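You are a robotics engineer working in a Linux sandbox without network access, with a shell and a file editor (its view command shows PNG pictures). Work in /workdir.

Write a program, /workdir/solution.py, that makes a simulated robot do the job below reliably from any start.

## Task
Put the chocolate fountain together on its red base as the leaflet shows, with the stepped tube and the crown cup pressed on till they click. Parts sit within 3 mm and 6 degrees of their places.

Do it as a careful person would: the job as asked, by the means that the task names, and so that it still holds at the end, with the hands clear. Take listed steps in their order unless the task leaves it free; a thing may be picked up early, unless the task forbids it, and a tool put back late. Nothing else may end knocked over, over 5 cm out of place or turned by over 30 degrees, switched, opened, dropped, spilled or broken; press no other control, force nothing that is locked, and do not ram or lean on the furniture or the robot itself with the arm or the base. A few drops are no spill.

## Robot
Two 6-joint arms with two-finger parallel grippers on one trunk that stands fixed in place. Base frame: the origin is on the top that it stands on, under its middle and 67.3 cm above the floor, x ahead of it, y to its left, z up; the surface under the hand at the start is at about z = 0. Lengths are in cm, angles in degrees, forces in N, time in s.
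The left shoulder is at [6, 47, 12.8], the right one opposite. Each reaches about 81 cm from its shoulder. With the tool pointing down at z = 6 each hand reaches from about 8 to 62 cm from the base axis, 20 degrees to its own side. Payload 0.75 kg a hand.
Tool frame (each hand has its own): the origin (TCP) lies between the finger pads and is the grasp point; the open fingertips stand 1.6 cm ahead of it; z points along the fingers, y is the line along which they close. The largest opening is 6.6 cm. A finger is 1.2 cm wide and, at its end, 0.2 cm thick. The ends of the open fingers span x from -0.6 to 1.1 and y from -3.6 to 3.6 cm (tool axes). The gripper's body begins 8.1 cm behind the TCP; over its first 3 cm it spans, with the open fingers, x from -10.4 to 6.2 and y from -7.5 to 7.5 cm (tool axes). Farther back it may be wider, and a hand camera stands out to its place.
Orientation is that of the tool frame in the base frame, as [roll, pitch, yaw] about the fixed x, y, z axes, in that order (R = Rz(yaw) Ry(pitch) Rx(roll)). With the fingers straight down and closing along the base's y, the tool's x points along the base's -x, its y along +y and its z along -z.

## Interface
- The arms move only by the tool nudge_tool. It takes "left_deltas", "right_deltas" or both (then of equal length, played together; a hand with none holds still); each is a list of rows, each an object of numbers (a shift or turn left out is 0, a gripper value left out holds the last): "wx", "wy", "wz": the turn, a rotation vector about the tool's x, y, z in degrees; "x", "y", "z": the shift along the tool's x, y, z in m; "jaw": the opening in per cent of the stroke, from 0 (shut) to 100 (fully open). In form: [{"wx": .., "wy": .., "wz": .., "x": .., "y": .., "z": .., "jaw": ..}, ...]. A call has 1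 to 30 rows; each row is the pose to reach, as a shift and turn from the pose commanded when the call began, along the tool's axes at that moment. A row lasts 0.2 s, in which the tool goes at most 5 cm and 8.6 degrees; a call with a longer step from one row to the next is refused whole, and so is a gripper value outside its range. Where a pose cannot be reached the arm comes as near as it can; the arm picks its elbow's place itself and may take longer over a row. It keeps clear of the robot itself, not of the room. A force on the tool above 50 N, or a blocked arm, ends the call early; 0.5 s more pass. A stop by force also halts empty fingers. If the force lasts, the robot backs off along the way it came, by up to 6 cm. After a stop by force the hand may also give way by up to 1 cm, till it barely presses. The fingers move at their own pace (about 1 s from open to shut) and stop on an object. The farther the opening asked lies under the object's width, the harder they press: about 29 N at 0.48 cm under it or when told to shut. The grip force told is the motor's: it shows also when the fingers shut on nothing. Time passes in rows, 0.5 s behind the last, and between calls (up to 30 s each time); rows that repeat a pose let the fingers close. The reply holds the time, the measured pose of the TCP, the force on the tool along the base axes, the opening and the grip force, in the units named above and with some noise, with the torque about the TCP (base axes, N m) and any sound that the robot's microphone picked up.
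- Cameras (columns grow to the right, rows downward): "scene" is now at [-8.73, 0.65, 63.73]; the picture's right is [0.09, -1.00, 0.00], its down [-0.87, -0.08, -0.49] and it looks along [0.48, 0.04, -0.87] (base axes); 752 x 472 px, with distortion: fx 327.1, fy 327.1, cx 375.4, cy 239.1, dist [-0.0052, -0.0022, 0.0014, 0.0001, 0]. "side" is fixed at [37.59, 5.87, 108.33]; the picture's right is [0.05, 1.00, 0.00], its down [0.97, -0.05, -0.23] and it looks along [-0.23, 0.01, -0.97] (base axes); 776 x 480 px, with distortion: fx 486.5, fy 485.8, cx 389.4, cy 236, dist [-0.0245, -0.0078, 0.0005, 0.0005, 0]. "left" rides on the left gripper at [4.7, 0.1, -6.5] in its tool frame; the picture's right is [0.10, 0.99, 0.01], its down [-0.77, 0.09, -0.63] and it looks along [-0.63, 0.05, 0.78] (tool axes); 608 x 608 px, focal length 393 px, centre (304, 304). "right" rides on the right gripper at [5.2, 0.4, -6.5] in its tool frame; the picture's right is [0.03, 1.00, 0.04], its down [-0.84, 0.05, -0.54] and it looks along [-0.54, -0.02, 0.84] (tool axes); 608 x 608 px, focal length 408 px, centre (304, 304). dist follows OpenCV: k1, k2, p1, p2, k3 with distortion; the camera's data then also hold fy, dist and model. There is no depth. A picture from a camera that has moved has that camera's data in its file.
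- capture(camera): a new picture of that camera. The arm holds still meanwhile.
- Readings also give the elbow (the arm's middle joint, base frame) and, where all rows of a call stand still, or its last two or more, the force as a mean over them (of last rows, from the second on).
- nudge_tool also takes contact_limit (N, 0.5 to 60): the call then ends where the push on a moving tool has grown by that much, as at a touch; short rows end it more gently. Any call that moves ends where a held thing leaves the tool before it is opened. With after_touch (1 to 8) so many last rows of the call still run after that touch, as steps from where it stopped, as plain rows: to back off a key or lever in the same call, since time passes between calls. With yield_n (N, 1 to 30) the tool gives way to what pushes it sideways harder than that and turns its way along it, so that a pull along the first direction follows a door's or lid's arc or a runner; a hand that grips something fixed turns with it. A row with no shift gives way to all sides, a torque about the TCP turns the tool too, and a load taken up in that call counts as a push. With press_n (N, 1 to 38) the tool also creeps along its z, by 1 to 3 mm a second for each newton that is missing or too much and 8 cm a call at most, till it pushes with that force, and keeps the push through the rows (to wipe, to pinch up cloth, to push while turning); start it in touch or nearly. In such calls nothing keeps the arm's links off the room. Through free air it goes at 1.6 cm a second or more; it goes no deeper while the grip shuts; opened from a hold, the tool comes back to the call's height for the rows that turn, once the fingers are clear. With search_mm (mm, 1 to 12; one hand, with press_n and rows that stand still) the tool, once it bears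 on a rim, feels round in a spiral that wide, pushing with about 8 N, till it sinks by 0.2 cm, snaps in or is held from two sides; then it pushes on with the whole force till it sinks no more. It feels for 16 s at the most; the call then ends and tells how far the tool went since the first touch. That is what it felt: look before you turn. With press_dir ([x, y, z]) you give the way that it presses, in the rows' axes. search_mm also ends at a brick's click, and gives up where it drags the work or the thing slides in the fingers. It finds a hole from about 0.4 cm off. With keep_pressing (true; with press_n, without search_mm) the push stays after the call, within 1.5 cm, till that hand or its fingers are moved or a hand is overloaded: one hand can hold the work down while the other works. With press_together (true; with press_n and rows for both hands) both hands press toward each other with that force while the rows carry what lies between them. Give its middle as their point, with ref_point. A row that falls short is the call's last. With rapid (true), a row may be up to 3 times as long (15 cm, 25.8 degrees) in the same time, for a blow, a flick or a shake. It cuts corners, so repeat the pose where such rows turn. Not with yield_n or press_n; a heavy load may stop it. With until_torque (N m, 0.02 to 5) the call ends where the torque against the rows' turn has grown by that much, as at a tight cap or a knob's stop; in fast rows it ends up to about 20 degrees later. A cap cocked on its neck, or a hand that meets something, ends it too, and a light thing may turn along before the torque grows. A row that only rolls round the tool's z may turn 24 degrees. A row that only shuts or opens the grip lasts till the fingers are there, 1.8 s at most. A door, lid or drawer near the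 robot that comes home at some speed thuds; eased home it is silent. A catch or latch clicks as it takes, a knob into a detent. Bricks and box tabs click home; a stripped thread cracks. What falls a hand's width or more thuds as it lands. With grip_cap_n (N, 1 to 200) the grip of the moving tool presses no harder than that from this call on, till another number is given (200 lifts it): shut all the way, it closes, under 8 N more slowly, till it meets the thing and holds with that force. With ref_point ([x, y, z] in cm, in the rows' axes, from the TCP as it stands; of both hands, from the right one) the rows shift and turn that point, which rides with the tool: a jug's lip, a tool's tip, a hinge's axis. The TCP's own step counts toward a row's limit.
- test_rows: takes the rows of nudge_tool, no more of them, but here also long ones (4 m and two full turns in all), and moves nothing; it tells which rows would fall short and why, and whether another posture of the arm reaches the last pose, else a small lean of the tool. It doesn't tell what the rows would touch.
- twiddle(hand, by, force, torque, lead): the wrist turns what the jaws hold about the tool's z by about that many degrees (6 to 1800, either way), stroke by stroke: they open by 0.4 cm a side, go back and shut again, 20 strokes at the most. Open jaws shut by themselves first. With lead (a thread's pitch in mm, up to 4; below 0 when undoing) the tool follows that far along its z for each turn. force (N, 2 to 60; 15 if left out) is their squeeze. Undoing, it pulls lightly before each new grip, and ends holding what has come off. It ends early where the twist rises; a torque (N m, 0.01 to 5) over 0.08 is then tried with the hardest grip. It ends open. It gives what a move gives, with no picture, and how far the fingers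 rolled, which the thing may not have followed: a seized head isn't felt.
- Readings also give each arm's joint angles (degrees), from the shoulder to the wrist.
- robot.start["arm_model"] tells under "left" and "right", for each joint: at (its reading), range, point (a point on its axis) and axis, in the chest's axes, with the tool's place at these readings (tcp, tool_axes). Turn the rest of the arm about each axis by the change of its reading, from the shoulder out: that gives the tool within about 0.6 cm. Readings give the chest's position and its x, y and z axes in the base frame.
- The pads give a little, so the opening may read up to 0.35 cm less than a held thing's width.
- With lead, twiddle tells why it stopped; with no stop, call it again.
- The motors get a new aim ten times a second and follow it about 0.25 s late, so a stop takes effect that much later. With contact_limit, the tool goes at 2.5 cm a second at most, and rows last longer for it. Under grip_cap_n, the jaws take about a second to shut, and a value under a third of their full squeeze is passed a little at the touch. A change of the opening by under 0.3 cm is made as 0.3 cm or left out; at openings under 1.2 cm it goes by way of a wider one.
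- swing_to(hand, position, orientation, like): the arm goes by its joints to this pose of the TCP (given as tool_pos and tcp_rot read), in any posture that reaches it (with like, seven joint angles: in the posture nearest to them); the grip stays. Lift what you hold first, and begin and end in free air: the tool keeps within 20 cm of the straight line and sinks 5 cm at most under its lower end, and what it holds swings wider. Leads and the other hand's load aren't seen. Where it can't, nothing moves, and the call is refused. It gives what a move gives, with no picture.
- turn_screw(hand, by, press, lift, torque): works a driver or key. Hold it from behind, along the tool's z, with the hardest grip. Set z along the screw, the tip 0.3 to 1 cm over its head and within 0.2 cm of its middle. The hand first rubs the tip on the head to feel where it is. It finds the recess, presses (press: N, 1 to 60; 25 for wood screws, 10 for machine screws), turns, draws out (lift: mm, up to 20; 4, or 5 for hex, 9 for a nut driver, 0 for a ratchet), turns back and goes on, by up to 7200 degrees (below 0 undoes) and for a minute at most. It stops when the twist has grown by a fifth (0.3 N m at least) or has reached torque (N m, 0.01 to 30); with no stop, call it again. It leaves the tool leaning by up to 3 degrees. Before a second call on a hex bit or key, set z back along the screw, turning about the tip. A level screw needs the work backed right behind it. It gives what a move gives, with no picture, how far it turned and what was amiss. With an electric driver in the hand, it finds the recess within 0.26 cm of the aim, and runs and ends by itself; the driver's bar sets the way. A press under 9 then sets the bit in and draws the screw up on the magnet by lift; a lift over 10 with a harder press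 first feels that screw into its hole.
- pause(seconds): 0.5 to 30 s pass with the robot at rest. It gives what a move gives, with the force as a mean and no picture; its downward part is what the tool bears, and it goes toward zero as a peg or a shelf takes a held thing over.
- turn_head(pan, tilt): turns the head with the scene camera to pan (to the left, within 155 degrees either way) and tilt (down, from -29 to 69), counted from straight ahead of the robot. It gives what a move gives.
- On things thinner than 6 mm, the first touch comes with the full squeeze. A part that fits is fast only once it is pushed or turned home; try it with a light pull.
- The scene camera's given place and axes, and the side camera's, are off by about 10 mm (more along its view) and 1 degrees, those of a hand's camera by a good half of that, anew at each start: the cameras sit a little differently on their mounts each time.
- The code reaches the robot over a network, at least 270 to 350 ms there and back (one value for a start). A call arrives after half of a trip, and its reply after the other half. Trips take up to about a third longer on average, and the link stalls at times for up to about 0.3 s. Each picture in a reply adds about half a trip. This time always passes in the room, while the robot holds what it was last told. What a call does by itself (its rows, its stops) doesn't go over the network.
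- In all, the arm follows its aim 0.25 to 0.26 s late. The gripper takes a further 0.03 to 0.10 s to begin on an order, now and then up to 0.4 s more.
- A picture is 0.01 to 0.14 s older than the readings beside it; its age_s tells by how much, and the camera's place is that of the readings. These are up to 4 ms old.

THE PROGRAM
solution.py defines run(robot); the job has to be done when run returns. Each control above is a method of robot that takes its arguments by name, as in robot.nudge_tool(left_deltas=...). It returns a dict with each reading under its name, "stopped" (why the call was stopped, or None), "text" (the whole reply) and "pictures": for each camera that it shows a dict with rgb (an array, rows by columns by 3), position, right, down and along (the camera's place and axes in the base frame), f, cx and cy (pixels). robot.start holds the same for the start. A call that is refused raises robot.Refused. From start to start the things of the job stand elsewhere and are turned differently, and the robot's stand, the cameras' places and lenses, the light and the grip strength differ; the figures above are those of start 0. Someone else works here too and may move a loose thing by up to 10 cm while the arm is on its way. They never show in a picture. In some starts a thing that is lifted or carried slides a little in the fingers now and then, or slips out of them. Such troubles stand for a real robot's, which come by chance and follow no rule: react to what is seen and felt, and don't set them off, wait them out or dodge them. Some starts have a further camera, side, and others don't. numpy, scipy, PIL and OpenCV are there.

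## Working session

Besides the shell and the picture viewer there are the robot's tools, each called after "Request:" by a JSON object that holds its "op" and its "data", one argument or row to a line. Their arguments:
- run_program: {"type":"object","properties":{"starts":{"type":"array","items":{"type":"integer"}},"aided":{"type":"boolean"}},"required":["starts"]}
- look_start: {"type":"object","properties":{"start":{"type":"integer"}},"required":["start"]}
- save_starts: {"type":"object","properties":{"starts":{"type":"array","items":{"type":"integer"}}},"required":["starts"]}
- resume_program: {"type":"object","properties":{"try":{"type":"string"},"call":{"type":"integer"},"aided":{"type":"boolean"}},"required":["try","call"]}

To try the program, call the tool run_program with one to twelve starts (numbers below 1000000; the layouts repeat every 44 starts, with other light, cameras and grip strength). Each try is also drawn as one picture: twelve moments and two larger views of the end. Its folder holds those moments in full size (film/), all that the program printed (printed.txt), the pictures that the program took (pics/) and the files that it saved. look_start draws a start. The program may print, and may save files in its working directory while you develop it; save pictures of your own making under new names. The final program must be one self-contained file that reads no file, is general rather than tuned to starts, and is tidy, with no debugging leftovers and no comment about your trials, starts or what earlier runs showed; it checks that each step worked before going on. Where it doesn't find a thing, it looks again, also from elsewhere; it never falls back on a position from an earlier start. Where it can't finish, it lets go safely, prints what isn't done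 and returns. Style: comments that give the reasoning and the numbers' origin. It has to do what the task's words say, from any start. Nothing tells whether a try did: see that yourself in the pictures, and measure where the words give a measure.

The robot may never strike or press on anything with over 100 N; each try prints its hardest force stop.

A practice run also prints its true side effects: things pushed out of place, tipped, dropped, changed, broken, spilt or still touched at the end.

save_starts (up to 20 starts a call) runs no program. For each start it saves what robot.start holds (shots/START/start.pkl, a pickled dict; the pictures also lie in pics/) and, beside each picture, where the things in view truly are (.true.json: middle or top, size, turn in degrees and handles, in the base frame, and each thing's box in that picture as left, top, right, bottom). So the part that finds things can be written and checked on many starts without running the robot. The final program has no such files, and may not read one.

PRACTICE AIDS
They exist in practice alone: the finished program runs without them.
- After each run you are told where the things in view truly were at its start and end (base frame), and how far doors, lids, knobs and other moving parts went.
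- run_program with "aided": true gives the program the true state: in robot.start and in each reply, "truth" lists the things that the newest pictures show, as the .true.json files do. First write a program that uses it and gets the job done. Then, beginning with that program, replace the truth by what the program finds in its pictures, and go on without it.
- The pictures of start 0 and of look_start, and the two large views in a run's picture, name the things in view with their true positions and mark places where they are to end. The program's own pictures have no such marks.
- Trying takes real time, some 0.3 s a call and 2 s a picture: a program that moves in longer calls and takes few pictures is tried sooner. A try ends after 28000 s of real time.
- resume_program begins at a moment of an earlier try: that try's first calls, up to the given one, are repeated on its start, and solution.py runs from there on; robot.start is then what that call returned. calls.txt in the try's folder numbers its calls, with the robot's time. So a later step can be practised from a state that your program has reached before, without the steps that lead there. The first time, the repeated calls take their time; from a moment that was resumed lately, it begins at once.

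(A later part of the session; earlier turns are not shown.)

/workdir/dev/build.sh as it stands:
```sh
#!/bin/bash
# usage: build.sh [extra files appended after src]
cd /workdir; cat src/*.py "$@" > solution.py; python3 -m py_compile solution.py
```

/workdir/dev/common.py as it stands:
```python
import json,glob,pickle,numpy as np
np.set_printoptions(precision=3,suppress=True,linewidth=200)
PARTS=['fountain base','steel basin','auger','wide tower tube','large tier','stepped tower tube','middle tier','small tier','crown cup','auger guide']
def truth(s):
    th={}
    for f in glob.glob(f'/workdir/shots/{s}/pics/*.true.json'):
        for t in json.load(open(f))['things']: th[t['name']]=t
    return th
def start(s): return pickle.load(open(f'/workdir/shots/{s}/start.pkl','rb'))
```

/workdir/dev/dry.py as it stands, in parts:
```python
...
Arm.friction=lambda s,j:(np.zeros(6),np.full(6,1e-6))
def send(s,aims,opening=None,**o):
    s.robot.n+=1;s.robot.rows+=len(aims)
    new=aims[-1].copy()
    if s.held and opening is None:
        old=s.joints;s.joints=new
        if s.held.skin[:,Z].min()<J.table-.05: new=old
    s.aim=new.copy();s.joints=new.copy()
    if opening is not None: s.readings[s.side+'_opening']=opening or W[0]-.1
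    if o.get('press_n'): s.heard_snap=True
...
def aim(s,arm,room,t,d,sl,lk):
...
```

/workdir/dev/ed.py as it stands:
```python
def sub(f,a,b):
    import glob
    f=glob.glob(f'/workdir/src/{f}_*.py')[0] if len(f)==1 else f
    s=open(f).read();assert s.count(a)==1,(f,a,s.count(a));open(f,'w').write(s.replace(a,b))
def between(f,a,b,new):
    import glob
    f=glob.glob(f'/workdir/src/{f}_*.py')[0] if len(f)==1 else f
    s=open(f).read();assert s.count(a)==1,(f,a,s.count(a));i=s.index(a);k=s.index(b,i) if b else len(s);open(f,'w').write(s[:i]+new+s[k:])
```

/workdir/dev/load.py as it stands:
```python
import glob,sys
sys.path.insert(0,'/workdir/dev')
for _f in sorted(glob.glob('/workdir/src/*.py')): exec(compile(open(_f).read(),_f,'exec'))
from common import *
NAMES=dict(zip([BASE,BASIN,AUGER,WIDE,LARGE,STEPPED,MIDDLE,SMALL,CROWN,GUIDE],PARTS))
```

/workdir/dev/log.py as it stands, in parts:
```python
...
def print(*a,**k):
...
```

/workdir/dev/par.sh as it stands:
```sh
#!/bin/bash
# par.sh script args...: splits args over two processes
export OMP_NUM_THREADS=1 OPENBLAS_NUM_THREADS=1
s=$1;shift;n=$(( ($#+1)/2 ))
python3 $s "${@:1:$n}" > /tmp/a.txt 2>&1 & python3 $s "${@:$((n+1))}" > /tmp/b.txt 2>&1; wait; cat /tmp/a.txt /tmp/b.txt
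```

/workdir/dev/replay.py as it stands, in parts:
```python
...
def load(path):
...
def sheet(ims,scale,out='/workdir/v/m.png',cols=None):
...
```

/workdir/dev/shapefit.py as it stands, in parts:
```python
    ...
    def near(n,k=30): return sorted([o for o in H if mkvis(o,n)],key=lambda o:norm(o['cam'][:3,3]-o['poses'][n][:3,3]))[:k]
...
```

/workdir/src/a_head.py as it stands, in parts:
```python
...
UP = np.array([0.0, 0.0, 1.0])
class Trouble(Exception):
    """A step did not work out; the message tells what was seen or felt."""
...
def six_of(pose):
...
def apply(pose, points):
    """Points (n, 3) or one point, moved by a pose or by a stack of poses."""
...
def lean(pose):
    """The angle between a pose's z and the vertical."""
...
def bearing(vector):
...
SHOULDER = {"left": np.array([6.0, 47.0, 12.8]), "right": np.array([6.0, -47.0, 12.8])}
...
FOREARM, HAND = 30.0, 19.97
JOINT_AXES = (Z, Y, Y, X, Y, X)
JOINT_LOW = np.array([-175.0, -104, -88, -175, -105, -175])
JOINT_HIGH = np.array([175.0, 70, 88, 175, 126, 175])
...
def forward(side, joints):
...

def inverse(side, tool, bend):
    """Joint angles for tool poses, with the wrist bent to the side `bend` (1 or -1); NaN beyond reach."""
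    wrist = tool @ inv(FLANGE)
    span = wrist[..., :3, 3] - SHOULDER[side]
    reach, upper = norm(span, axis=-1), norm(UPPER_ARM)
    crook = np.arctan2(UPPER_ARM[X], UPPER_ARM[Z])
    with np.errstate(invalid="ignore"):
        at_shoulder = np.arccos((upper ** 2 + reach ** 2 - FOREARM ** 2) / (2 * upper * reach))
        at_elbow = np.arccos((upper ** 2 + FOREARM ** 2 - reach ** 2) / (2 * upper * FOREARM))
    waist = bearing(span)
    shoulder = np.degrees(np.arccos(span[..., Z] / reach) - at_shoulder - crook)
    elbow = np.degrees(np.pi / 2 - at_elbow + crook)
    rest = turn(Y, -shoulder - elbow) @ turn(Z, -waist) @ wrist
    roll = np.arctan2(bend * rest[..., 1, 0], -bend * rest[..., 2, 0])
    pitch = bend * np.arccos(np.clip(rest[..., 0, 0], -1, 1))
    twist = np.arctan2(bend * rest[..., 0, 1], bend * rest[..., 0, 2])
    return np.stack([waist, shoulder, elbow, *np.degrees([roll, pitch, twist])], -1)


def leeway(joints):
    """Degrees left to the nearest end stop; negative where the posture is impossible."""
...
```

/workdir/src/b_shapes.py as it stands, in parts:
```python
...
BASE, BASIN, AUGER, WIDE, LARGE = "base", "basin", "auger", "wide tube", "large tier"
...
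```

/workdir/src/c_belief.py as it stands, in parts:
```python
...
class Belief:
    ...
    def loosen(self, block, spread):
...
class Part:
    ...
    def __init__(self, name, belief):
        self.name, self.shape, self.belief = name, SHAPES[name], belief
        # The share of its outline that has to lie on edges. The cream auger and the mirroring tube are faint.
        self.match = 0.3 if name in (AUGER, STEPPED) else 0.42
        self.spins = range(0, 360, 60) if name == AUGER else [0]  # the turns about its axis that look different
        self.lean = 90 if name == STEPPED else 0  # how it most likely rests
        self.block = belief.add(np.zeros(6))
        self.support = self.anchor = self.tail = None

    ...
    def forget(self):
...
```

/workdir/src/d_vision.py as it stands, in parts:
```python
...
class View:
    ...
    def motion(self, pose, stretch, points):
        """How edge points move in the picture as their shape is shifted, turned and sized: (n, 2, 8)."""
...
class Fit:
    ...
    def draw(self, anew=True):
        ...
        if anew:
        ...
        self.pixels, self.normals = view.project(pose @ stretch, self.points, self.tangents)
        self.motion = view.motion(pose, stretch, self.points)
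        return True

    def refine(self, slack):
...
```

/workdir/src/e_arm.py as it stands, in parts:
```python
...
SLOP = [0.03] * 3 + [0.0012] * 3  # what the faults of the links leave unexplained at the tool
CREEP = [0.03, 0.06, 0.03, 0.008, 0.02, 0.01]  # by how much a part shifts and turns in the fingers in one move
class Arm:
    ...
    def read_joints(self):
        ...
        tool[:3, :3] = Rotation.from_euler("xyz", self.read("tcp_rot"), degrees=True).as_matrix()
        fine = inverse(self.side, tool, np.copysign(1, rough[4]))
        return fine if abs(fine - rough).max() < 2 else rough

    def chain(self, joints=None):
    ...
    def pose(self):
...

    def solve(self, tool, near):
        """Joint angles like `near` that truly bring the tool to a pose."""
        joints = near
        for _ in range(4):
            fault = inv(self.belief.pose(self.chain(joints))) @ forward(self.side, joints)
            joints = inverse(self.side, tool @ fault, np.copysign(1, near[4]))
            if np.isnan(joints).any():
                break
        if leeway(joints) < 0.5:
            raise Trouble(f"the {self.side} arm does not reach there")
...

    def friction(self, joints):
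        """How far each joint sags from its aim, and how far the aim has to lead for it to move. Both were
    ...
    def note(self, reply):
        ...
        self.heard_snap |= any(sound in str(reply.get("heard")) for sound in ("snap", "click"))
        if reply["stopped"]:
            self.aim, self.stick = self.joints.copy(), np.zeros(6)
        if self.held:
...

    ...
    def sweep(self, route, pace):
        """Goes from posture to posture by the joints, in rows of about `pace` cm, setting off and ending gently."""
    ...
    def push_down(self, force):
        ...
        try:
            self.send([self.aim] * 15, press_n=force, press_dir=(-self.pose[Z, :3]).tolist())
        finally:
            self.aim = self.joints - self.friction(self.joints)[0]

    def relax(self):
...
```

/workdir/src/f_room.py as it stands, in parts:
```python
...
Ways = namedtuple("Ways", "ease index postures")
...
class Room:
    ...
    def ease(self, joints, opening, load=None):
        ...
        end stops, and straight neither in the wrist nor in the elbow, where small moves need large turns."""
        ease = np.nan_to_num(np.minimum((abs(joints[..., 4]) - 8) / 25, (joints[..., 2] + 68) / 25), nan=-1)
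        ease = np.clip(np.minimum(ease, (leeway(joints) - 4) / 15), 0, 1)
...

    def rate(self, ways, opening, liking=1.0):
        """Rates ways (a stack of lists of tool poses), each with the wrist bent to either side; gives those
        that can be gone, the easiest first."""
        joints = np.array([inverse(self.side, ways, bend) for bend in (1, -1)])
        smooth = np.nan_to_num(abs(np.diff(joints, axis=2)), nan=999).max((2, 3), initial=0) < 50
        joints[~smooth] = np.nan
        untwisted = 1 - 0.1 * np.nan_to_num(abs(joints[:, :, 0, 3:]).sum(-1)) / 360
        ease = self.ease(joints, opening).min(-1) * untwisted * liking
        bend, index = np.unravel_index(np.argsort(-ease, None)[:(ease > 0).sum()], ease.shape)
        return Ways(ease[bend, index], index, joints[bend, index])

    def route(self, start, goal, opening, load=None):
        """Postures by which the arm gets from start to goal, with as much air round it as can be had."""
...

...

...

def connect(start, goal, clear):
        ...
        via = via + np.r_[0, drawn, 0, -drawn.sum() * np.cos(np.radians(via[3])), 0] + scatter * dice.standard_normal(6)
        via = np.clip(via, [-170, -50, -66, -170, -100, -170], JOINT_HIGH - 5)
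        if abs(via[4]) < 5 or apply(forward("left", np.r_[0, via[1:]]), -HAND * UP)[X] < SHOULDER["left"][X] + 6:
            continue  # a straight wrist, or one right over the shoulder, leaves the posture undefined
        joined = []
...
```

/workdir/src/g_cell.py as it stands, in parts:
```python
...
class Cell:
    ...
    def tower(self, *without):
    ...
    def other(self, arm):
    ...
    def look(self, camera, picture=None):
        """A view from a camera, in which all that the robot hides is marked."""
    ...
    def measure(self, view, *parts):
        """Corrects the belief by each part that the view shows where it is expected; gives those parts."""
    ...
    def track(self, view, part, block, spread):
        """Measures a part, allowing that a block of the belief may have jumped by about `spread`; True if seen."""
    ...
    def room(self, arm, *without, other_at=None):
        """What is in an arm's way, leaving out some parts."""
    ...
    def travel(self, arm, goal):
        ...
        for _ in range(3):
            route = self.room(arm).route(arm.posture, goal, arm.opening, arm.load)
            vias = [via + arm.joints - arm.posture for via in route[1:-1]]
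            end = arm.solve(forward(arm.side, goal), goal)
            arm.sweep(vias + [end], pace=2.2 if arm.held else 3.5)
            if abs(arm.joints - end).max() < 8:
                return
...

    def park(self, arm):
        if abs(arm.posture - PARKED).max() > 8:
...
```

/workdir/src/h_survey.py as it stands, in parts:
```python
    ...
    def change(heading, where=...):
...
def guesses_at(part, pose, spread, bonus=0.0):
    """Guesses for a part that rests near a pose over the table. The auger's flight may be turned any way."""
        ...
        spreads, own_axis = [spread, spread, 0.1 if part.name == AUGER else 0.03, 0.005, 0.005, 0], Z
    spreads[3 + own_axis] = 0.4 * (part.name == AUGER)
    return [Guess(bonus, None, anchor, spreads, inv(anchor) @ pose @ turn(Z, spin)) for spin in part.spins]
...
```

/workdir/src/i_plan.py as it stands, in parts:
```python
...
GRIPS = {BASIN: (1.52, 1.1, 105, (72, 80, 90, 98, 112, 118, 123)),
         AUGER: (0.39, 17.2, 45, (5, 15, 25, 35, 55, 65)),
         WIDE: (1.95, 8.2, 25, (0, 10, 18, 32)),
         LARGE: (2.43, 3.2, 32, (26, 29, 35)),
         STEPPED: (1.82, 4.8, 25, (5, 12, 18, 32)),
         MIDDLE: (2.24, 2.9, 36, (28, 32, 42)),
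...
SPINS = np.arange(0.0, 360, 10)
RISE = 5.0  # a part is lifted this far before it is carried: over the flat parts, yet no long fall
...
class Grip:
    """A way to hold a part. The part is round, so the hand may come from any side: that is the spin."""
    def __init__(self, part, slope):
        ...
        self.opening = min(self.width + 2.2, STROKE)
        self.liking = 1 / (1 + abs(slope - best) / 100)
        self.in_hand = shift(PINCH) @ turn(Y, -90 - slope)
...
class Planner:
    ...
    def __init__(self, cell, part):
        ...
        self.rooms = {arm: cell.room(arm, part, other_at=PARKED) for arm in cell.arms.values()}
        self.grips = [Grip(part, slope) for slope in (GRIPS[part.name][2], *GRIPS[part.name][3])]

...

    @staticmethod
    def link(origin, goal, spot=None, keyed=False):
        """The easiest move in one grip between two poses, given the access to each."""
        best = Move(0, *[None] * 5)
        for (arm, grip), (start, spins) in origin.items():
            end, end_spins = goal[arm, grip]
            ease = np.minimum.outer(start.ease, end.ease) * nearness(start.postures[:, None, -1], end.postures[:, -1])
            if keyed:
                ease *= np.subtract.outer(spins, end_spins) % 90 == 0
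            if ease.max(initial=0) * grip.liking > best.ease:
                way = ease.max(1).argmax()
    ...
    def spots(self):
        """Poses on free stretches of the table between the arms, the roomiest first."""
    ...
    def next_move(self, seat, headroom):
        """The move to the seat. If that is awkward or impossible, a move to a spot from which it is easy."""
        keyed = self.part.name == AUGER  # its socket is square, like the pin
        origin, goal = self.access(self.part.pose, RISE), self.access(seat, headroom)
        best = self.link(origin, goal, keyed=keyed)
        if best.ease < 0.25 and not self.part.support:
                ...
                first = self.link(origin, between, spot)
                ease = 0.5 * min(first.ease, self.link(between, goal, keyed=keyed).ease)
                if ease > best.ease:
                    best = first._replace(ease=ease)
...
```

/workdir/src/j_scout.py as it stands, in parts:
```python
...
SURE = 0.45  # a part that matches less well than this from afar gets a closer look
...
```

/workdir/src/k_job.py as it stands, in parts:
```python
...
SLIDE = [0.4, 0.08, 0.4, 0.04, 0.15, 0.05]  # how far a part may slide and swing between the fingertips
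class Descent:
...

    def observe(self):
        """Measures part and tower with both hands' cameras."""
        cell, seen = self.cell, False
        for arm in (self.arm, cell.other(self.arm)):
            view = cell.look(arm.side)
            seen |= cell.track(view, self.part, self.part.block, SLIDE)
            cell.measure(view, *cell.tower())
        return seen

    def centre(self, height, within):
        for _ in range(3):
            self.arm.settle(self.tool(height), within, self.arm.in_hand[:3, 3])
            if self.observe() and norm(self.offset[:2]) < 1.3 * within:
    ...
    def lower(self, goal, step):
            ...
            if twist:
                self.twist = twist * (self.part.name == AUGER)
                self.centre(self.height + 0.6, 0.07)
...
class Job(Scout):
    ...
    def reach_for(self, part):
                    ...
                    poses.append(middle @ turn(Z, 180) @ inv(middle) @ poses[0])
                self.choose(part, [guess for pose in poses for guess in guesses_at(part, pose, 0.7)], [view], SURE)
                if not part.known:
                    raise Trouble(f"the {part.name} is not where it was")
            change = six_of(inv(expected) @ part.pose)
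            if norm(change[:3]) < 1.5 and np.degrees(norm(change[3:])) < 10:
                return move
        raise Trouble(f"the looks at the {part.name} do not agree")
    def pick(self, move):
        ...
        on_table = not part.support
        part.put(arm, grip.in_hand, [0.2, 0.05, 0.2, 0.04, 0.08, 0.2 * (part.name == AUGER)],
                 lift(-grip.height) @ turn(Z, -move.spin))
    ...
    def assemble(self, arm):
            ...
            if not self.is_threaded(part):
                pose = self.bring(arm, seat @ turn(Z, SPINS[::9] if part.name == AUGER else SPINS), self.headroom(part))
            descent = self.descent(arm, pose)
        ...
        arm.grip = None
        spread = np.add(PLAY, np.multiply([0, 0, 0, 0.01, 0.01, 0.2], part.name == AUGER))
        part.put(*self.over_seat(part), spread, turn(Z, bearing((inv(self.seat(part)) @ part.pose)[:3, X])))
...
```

View /workdir/v/m.png

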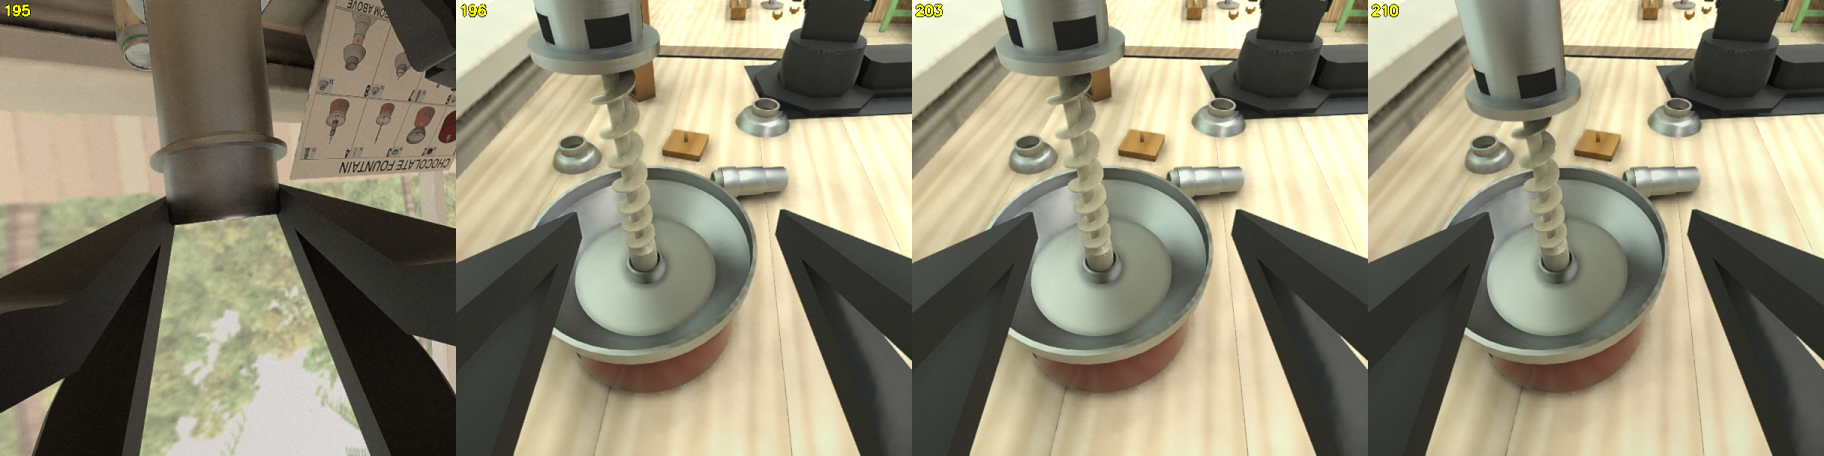

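```bash
cd /workdir && python3 - <<'EOF'
import sys; sys.path.insert(0,'dev')
from ed import *
sub('a','''def inverse(side, tool, bend):
    """Joint angles for tool poses, with the wrist bent to the side `bend` (1 or -1); NaN beyond reach."""''',
'''def inverse(side, tool):
    """Joint angles for tool poses; NaN beyond reach. The wrist is always bent to the same side, because the
    robot cannot follow rows through the posture in which it is straight."""''')
sub('a','''    roll = np.arctan2(bend * rest[..., 1, 0], -bend * rest[..., 2, 0])
    pitch = bend * np.arccos(np.clip(rest[..., 0, 0], -1, 1))
    twist = np.arctan2(bend * rest[..., 0, 1], bend * rest[..., 0, 2])''','''    roll = np.arctan2(rest[..., 1, 0], -rest[..., 2, 0])
    pitch = np.arccos(np.clip(rest[..., 0, 0], -1, 1))
    twist = np.arctan2(rest[..., 0, 1], rest[..., 0, 2])''')
sub('c','''        self.spins = range(0, 360, 60) if name == AUGER else [0]  # the turns about its axis that look different
''','''        self.keyed = name == AUGER  # with its flight and its square socket, it matters how that one is turned
        self.spins = range(0, 360, 60) if self.keyed else [0]
''')
sub('d','''        self.motion = view.motion(pose, stretch, self.points)
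''','''        self.motion = view.motion(pose, stretch, self.points)
        self.motion[..., 3 + Z] *= self.part.keyed
''')
sub('e','fine = inverse(self.side, tool, np.copysign(1, rough[4]))','fine = inverse(self.side, tool)')
sub('e','''    def solve(self, tool, near):
        """Joint angles like `near` that truly bring the tool to a pose."""
        joints = near
        for _ in range(4):
            fault = inv(self.belief.pose(self.chain(joints))) @ forward(self.side, joints)
            joints = inverse(self.side, tool @ fault, np.copysign(1, near[4]))
            if np.isnan(joints).any():
                break
        if leeway(joints) < 0.5:''','''    def solve(self, tool, near):
        """Joint angles that truly bring the tool to a pose, worked out from the posture `near`."""
        joints = near
        for _ in range(4):
            fault = inv(self.belief.pose(self.chain(joints))) @ forward(self.side, joints)
            joints = inverse(self.side, tool @ fault)
            if np.isnan(joints).any():
                break
        if leeway(joints) < 0.5:''')
sub('a','JOINT_LOW = np.array([-175.0, -104, -88, -175, -105, -175])','JOINT_LOW = np.array([-175.0, -104, -88, -175, 6, -175])')
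between('e','''        if reply["stopped"]:
            self.aim, self.stick''','    def send','''        amiss = reply["stopped"] or next((reply[key] for key in reply if "out of reach" in key), None)
        if amiss:
            self.aim_here()
        if self.held:
            part = self.held
            self.belief.loosen(part.block, CREEP)
            if "left the tool" in str(amiss) or self.opening < max(0.4 * self.grip.width, self.grip.width - 0.8):
                self.grip = None
                part.forget()
                raise Trouble(f"the {part.name} has left the fingers")
        if amiss:
            raise Trouble(f"the {self.side} arm stopped short: {amiss}")

    def aim_here(self):
        """Rows count from the robot's last aim. Where it has chosen that itself, it is where the arm stands."""
        self.aim, self.stick = self.joints - self.friction(self.joints)[0], np.zeros(6)

''')
sub('e','''        finally:
            self.aim = self.joints - self.friction(self.joints)[0]
''','''        finally:
            self.aim_here()
''')
sub('f','np.minimum((abs(joints[..., 4]) - 8) / 25, (joints[..., 2] + 68) / 25)','np.minimum(joints[..., 4] - 12, joints[..., 2] + 68) / 25')
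between('f','    def rate','    def route','''    def rate(self, ways, opening, liking=1.0):
        """Rates ways (a stack of lists of tool poses); gives those that can be gone, the easiest first."""
        joints = inverse(self.side, ways)
        joints[np.nan_to_num(abs(np.diff(joints, axis=1)), nan=999).max((1, 2), initial=0) > 50] = np.nan
        untwisted = 1 - 0.1 * np.nan_to_num(abs(joints[:, 0, 3:]).sum(-1)) / 360
        ease = self.ease(joints, opening).min(-1) * untwisted * liking
        index = np.argsort(-ease)[:(ease > 0).sum()]
        return Ways(ease[index], index, joints[index])

''')
sub('f','''        via = np.clip(via, [-170, -50, -66, -170, -100, -170], JOINT_HIGH - 5)
        if abs(via[4]) < 5 or apply(forward("left", np.r_[0, via[1:]]), -HAND * UP)[X] < SHOULDER["left"][X] + 6:
            continue  # a straight wrist, or one right over the shoulder, leaves the posture undefined''','''        via = np.clip(via, [-170, -50, -66, -170, 18, -170], JOINT_HIGH - 5)
        if apply(forward("left", np.r_[0, via[1:]]), -HAND * UP)[X] < SHOULDER["left"][X] + 6:
            continue  # a wrist right over the shoulder leaves the posture undefined''')
between('g','''        for _ in range(3):
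            route =''','    def park','''        route = self.room(arm).route(arm.posture, goal, arm.opening, arm.load)
        vias = [np.clip(via + arm.joints - arm.posture, JOINT_LOW + 2, JOINT_HIGH - 2) for via in route[1:-1]]
        arm.sweep(vias + [arm.solve(forward(arm.side, goal), goal)], pace=2.2 if arm.held else 3.5)

''')
sub('h',"0.4 * (part.name == AUGER)","0.4 * part.keyed")
sub('i','def link(origin, goal, spot=None, keyed=False):','def link(origin, goal, spot=None):')
sub('i','''            end, end_spins = goal[arm, grip]
''','''            end, _ = goal[arm, grip]
''')
sub('i','''            if keyed:
                ease *= np.subtract.outer(spins, end_spins) % 90 == 0
''','')
sub('i','''        keyed = self.part.name == AUGER  # its socket is square, like the pin
''','')
sub('i','self.link(origin, goal, keyed=keyed)','self.link(origin, goal)')
sub('i','self.link(between, goal, keyed=keyed)','self.link(between, goal)')
sub('i','WIDE: (1.95, 8.2,','WIDE: (1.95, 8.0,')
between('k','    def observe','    def centre','''    def observe(self):
        """Measures part and tower with both hands' cameras: the holding hand's tells if the part has slid, the
        other one's where the holding hand truly is."""
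        cell, part, seen = self.cell, self.part, False
        for arm in (self.arm, cell.other(self.arm)):
            view = cell.look(arm.side)
            cell.measure(view, *cell.tower())
            seen |= cell.track(view, part, *((self.arm.slop, np.multiply(SLOP, 6)) if seen else (part.block, SLIDE)))
        return seen

''')
sub('k','twist * (self.part.name == AUGER)','twist * self.part.keyed')
sub('k','0.2 * (part.name == AUGER)','0.2 * part.keyed')
sub('k','SPINS[::9] if part.name == AUGER else SPINS','SPINS[::9] if part.keyed else SPINS')
sub('k','0.01, 0.01, 0.2], part.name == AUGER)','0.01, 0.01, 0.2], part.keyed)')
sub('k','''guesses_at(part, pose, 0.7)], [view], SURE)''','''guesses_at(part, pose, 0.7)], [view], 0.38)''')
sub('k','''            change = six_of(inv(expected) @ part.pose)
            if norm(change[:3]) < 1.5 and np.degrees(norm(change[3:])) < 10:
                return move''','''            change = inv(expected) @ part.pose
            if norm(change[:3, 3]) < 1.5 and lean(change) < 10:
                return move._replace(spin=move.spin - bearing(change[:3, X]))''')
EOF
dev/build.sh && time dev/par.sh dev/dry.py $(seq 0 43)
```

```text
0 | r105 0.81 (32 67 1.3) | r45 0.79 | r32 0.72 | l35 0.55 | r32 0.54 | r42 0.56 | r40 0.71 | l60 0.63 | l50 0.57 265 1900 6
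1 | l105 0.74 (32 67 1.3) | r45 0.75 | r32 0.69 | l32 0.61 | r25 0.67 | r36 0.75 | r40 0.76 | r60 0.84 | l50 0.59 261 1744 4
2 | r123 0.55 | r45 0.82 | r32 0.71 | l32 0.66 | r32 0.58 | l36 0.69 | l40 0.62 | r60 0.76 | l40 0.45 261 1729 5
3 | l105 0.65 | r45 0.79 | r32 0.71 | l32 0.74 | r25 0.71 | r42 0.50 | r40 0.74 | l50 0.64 | l50 0.52 259 1709 3
4 | l112 0.62 | r45 0.76 | r32 0.74 | l32 0.72 | l32 0.18 | r36 0.73 | l40 0.73 | r60 0.61 | l50 0.55 264 1679 5
5 | l105 0.72 | r45 0.76 | l32 0.73 | l32 0.73 | r5 0.29 | r36 0.73 | l40 0.69 | r60 0.73 | l50 0.56 266 1765 5
6 | l123 0.38 (32 67 1.3) | r45 0.75 | r32 0.69 | r35 0.49 | r5 0.31 | r36 0.73 | r48 0.72 | l35 0.47 | r50 0.59 264 1747 4
7 | l105 0.71 (32 55 1.3) | r45 0.77 | r32 0.73 | l32 0.77 | r5 0.50 | r36 0.69 | l40 0.71 | l60 0.74 | r50 0.64 266 1724 5
8 | l118 0.57 | r45 0.86 | l25 0.62 | l32 0.74 | l25 0.44 | r36 0.74 | r40 0.78 | l42 0.59 | l40 0.45 261 1676 5
9 | l123 0.54 | r45 0.93 | r25 0.61 | r32 0.69 !!neither arm ge !!neither arm ge !!neither arm ge FAIL | l32 0.55 | r40 0.73 | l35 0.50 | l32 0.39 227 1415 5
10 | l105 0.75 | r45 0.74 | r32 0.71 | l32 0.71 | r25 0.75 | r36 0.69 | l40 0.71 | l50 0.72 | l50 0.60 267 1664 4
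Trouble: the auger cannot be brought there as it lies in the fingers.
Trouble: the auger cannot be brought there as it lies in the fingers.
Trouble: the auger cannot be brought there as it lies in the fingers.
11 | l123 0.53 | r5 0.48 | l5 0.49 | l5 0.49 FAIL | l25 0.50 | r35 0.32 RELAY | l32 0.64 | r12 0.47 | l32 0.62 | r40 0.32 RELAY | l34 0.65 | l35 0.54 | l40 0.42 343 1980 4
12 | r105 0.76 | r45 0.80 | r32 0.64 | r32 0.70 | l5 0.26 | l36 0.35 RELAY | r36 0.70 | r40 0.63 (20 10 0.9) | r60 0.78 | l50 0.30 RELAY | r50 0.61 303 2226 6
13 | l105 0.64 (32 67 1.3) | r45 0.80 | l25 0.56 | l32 0.74 | r12 0.45 | l36 0.60 | r40 0.69 | r60 0.78 | l50 0.54 256 1688 4
14 | l118 0.56 | r45 0.77 | r32 0.77 | l32 0.69 | r18 0.63 | r36 0.72 | l40 0.66 | r60 0.78 | l40 0.46 261 1719 4
15 | l105 0.76 | r45 0.75 | r25 0.55 | r35 0.74 | r18 0.62 | r36 0.73 | r40 0.71 | l60 0.72 | r40 0.54 267 1718 4
16 | r105 0.79 | r45 0.74 | r32 0.71 | l32 0.71 | r18 0.64 | r36 0.73 | r40 0.72 | l60 0.72 | r60 0.63 264 1690 4
17 | l105 0.77 (32 55 1.2) | r45 0.76 | r32 0.72 | l32 0.74 | r32 0.41 | r36 0.74 | r40 0.75 | l60 0.71 | l50 0.62 268 1807 5
18 | l105 0.75 | r45 0.86 | r32 0.76 | l32 0.70 | r25 0.66 | r36 0.70 | r40 0.73 | l60 0.64 | l50 0.57 265 1693 4
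19 | l105 0.72 | r45 0.86 | r32 0.74 | l32 0.74 | l5 0.58 | l36 0.74 | r40 0.74 | l50 0.57 | l50 0.57 258 1639 4
20 | l112 0.60 | r45 0.77 | r32 0.71 | l32 0.74 | r25 0.67 | r36 0.73 | l40 0.67 | r60 0.72 | l50 0.56 260 1671 4
21 | r118 0.65 | r45 0.74 | l32 0.71 | l35 0.67 | r18 0.55 | r42 0.61 | r40 0.72 | l60 0.69 | l50 0.61 260 1713 5
22 | l105 0.66 | r45 0.78 | l32 0.68 | l32 0.76 | r12 0.64 | l36 0.76 | r40 0.74 | l60 0.69 | l50 0.55 259 1886 6
23 | l112 0.59 | r45 0.76 | r32 0.72 | l32 0.74 | r5 0.20 | r36 0.74 | l40 0.70 | l50 0.67 | l50 0.59 260 1621 5
24 | l123 0.50 | r45 0.75 | r32 0.70 | r32 0.78 | r25 0.70 | r36 0.68 | l34 0.62 | r50 0.64 | l40 0.37 266 1733 3
25 | l105 0.72 (32 55 1.3) | r5 0.50 | l32 0.77 | l32 0.75 | l5 0.15 | l36 0.75 | r40 0.30 RELAY | l40 0.76 | l60 0.79 | l60 0.20 285 1973 6
26 | l105 0.74 | r45 0.72 | l32 0.71 | l32 0.78 | r5 0.40 | r42 0.58 | r40 0.75 | l60 0.73 | l50 0.60 262 1721 5
27 | l123 0.53 | r45 0.73 | r32 0.72 | r32 0.71 | l25 0.73 | r36 0.73 | r40 0.69 | l35 0.47 | l32 0.42 260 1646 4
28 | l105 0.71 | r45 0.77 | r32 0.73 | l32 0.76 !!neither arm ge !!neither arm ge !!neither arm ge FAIL | r42 0.62 | r40 0.74 | r60 0.81 | l50 0.54 226 1466 7
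Trouble: the auger cannot be brought there as it lies in the fingers.
Trouble: the auger cannot be brought there as it lies in the fingers.
Trouble: the auger cannot be brought there as it lies in the fingers.
29 | l105 0.71 | r35 0.68 | r35 0.59 | r35 0.59 FAIL | r25 0.55 | l32 0.69 | l25 0.71 | l36 0.78 | l40 0.75 | l60 0.72 | l50 0.57 297 1821 4
30 | l105 0.75 (32 67 1.3) | r45 0.75 | r32 0.71 | l32 0.72 | r5 0.57 | r36 0.75 | r40 0.72 | l60 0.74 | r50 0.63 259 1704 7
31 | l105 0.71 | r45 0.82 | r32 0.76 | l32 0.74 | r25 0.67 | r36 0.76 | l40 0.68 | r60 0.72 | l50 0.58 267 1736 5
32 | l105 0.70 | r45 0.83 | r32 0.69 | l29 0.25 | r25 0.71 | r36 0.77 | r40 0.76 | l60 0.61 | l50 0.61 260 1808 8
33 | l105 0.68 | r45 0.74 | r32 0.68 | r32 0.79 | r18 0.67 | r36 0.65 | l40 0.68 | l50 0.71 | l50 0.53 258 1712 3
34 | l118 0.52 | r45 0.80 | r32 0.59 (32 40 1.3) | r32 0.71 | r25 0.65 | l36 0.73 | r40 0.65 | l42 0.56 | l40 0.45 261 1692 4
35 | l105 0.82 | r45 0.79 | r32 0.70 | l32 0.75 | r25 0.67 | r42 0.45 | r40 0.77 | l60 0.73 | l50 0.66 258 1737 5
36 | l105 0.70 | r45 0.84 | r32 0.74 | l32 0.73 | r32 0.47 | r36 0.72 | r48 0.71 | l60 0.71 | r50 0.65 260 1688 4
37 | l105 0.76 (32 55 1.3) | r45 0.72 | l32 0.66 | l32 0.70 | r5 0.55 | l36 0.74 | l48 0.60 | r42 0.60 | l50 0.59 264 1771 5
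38 | l105 0.72 | r45 0.76 | r32 0.72 | l29 0.60 | r12 0.51 | r42 0.35 | l40 0.74 | r60 0.74 | l50 0.58 260 1697 4
39 | l105 0.72 | r45 0.73 | r32 0.66 | l32 0.75 | r12 0.57 | r36 0.79 | r40 0.72 | l60 0.68 | l50 0.57 261 1817 6
40 | l105 0.67 | r45 0.80 | r32 0.69 | r32 0.39 | l5 0.59 | r36 0.73 | l40 0.69 | r60 0.85 | l50 0.58 259 1711 4
41 | l105 0.71 (32 67 1.3) | r45 0.81 | r32 0.72 | r32 0.73 | r25 0.54 | l36 0.74 | l40 0.69 | l60 0.67 | r50 0.57 263 1651 4
42 | l105 0.73 | r45 0.75 !!neither arm ge !!neither arm ge !!neither arm ge FAIL | r35 0.74 | r25 0.73 | r36 0.74 | r40 0.67 | l70 0.43 | l50 0.57 225 1543 4
Trouble: the auger cannot be brought there as it lies in the fingers.
Trouble: the auger cannot be brought there as it lies in the fingers.
Trouble: the auger cannot be brought there as it lies in the fingers.
43 | l105 0.76 (32 67 1.3) | r35 0.60 | r35 0.65 | r35 0.65 FAIL | l32 0.76 | l35 0.73 !!neither arm ge !!neither arm ge !!neither arm ge FAIL | r32 0.50 | l40 0.74 | l60 0.69 | l50 0.58 265 1562 8
real	1m49.778s
user	3m24.887s
sys	0m1.497s
```

```bash
cd /workdir && python3 - <<'EOF'
import sys; sys.path.insert(0,'dev')
from ed import *
sub('i','def link(origin, goal, spot=None):','def link(origin, goal, spot=None):')
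sub('i','''            end, _ = goal[arm, grip]
''','''            end, end_spins = goal[arm, grip]
''')
sub('i','''            if ease.max(initial=0)''','''            if grip.part.keyed and spot is None:
                ease *= np.subtract.outer(spins, end_spins) % 90 == 0
            if ease.max(initial=0)''')
sub('k','''        for _ in range(3):
            expected, move''','''        for allowed_turn in (15, 30, 180):
            expected, move''')
sub('k','''            change = inv(expected) @ part.pose
            if norm(change[:3, 3]) < 1.5 and lean(change) < 10:
                return move._replace(spin=move.spin - bearing(change[:3, X]))''','''            change = inv(expected) @ part.pose
            turned = bearing(change[:3, X])
            if norm(change[:3, 3]) < 1.5 and lean(change) < 10 and abs(turned) <= allowed_turn:
                return move._replace(spin=move.spin - turned)''')
from common import *
import cv2
from replay import sheet
ims=[]
for s,n in ((9,5),(28,5),(43,5),(42,3),(4,5),(25,5)):
    T=truth(s);t=T[PARTS[n]];print(s,t['centre'],t['yaw'],t['tilt'],T[PARTS[0]]['centre'])
    im=cv2.imread(f'shots/{s}/pics/000_scene.png')
    for u in json.load(open(f'shots/{s}/pics/000_scene.true.json'))['things']:
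        if u['name']==PARTS[n]: b=u['box'];cv2.rectangle(im,b[:2],b[2:],(255,0,255))
    ims.append(im)
sheet(ims,.8)
EOF
```

```text
9 [54.1, -19.7, 1.5] 87.0 93 [49.5, -3.4, 4.5]
28 [55.9, -8.6, 1.1] 19.0 93 [27.4, -2.3, 3.9]
43 [51.9, -1.3, 0.8] -19.0 93 [38.6, 12.9, 3.5]
42 [43.8, 8.0, 3.8] 21.0 0 [31.2, 2.0, 4.3]
4 [54.1, -5.6, 1.1] 95.0 93 [34.2, -6.6, 4.0]
25 [30.3, 20.9, 1.5] 32.0 93 [42.4, 13.6, 4.4]
```

View /workdir/v/m.png

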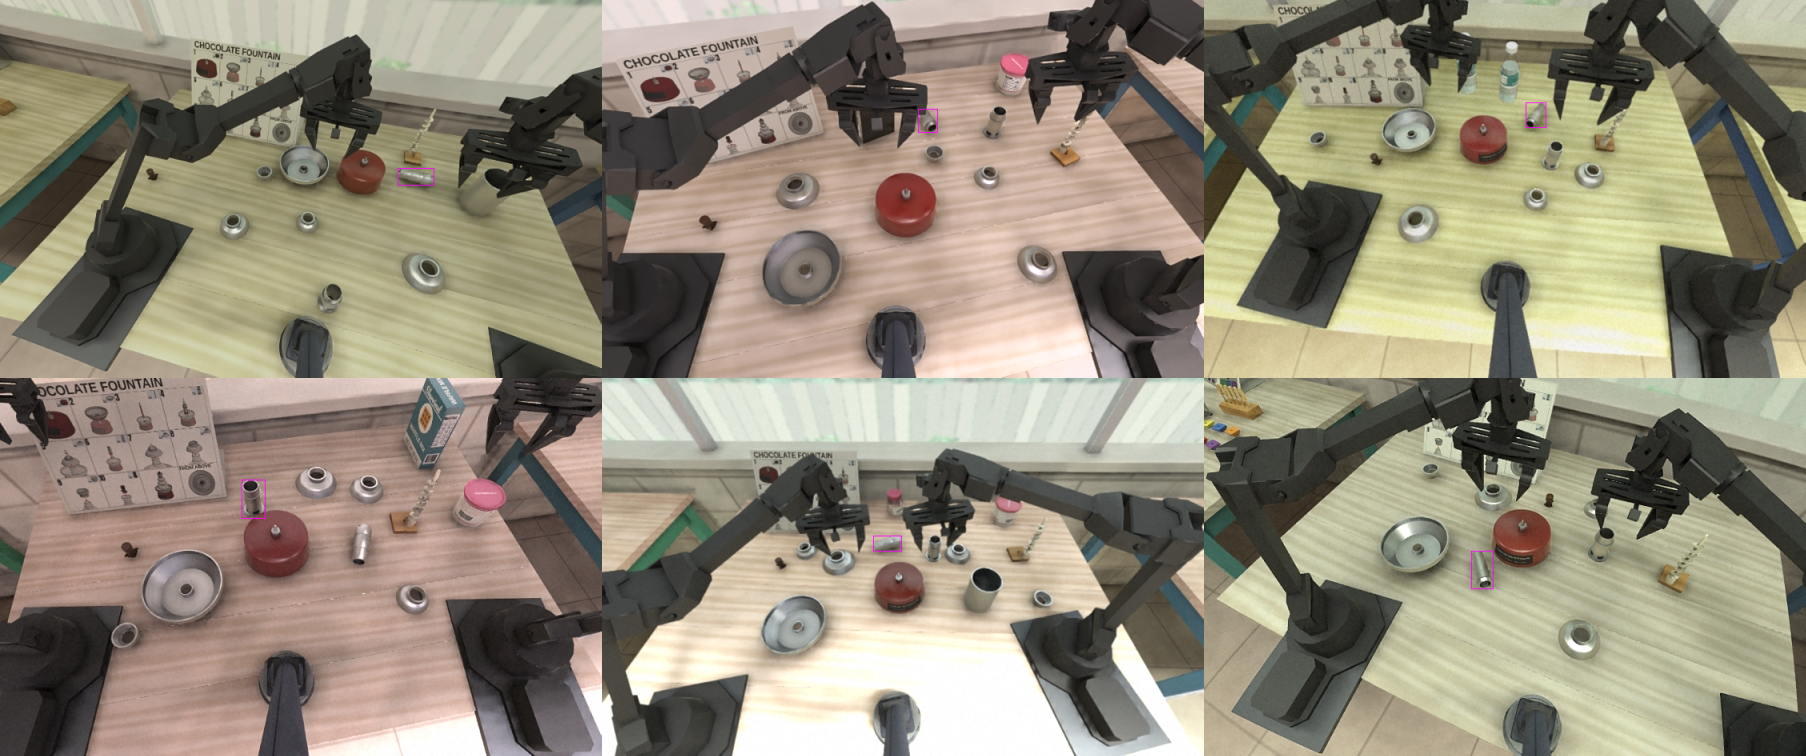

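```bash
cd /workdir && python3 - <<'EOF'
import sys; sys.path.insert(0,'dev')
from ed import *
between('i','        self.grips = [Grip','    @staticmethod','''        slopes = (GRIPS[part.name][2], *GRIPS[part.name][3])
        self.grips = [Grip(part, slope) for slope in slopes]
        # Away from the tower, the fingers may slope in any way in which the part itself leaves room for them.
        reach = 120 if part.radius < 3 else 90 - min(slopes)
        self.all_grips = self.grips + [Grip(part, 90 + off) for off in range(-120, 121, 15) if abs(off) <= reach]

    def access(self, grips, pose, rise):
        return {(arm, grip): grip.access(room, pose, rise) for arm, room in self.rooms.items() for grip in grips}

''')
between('i','        origin, goal = self.access','                if ease > best.ease','''        goal = self.access(self.grips, seat, headroom)
        best = self.link(self.access(self.grips, self.part.pose, RISE), goal)
        if best.ease < 0.25 and not self.part.support:
            origin = self.access(self.all_grips, self.part.pose, RISE)
            for spot in self.spots():
                between = self.access(self.all_grips, spot, RISE)
                first = self.link(origin, between, spot)
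                ease = 0.5 * min(first.ease, self.link(between, goal).ease)
''')
sub('i','''        for (arm, grip), (start, spins) in origin.items():
            end, end_spins = goal[arm, grip]
''','''        for (arm, grip), (end, end_spins) in goal.items():
            start, spins = origin[arm, grip]
''')
sub('i','self.liking = 1 / (1 + abs(slope - best) / 100)','self.liking = 1 / (1 + min(abs(slope - best), 45) / 100)')
EOF
dev/build.sh && time dev/par.sh dev/dry.py 4 9 11 12 23 25 28 29 42 43
```

```text
4 | l112 0.62 | r45 0.73 | r32 0.74 | l32 0.72 | r-30 0.23 RELAY | l12 0.60 | r36 0.73 | l40 0.73 | r60 0.61 | l50 0.55 285 1837 9
9 | l123 0.54 | r45 0.78 | r25 0.61 | r32 0.69 | r-15 0.29 RELAY | r25 0.70 | l32 0.55 | r40 0.73 | l35 0.50 | l32 0.39 282 1711 6
11 | l123 0.53 | r15 0.46 | l25 0.50 | r45 0.32 RELAY | l32 0.64 | r12 0.47 | l32 0.62 | r40 0.32 RELAY | l34 0.65 | l35 0.54 | l40 0.42 304 1906 5
12 | r105 0.76 | r45 0.78 | r32 0.64 | r32 0.70 | l5 0.26 | l36 0.35 RELAY | r36 0.70 | r40 0.63 (20 10 0.9) | r60 0.78 | l50 0.30 RELAY | r50 0.61 303 2241 9
23 | l112 0.59 | r45 0.72 | r32 0.72 | l32 0.74 | r5 0.20 | r36 0.74 | l40 0.70 | l50 0.67 | l50 0.59 260 1592 8
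25 | l105 0.72 (32 55 1.3) | r5 0.48 | l32 0.77 | l32 0.75 | l-30 0.22 RELAY | l25 0.73 | l36 0.75 | r40 0.30 RELAY | l40 0.76 | l60 0.79 | l60 0.20 305 2033 9
28 | l105 0.71 | r45 0.76 | r32 0.73 | l32 0.76 | r-30 0.24 RELAY | l25 0.74 | r42 0.62 | r40 0.74 | r60 0.81 | l50 0.54 280 1862 9
29 | l105 0.71 | r35 0.60 | r25 0.55 | l32 0.69 | l25 0.71 | l36 0.78 | l40 0.75 | l60 0.72 | l50 0.57 259 1775 3
42 | l105 0.73 | r45 0.73 | l75 0.27 RELAY | l32 0.70 | r35 0.74 | r25 0.73 | r36 0.74 | r40 0.67 | l70 0.43 | l50 0.57 286 1809 5
43 | l105 0.76 (32 67 1.3) | r35 0.60 | l32 0.76 | l35 0.73 | r-15 0.17 RELAY | r5 0.49 | r32 0.50 | l40 0.75 | l60 0.69 | l50 0.58 279 1679 8
real	0m37.720s
user	1m11.517s
sys	0m0.367s
```

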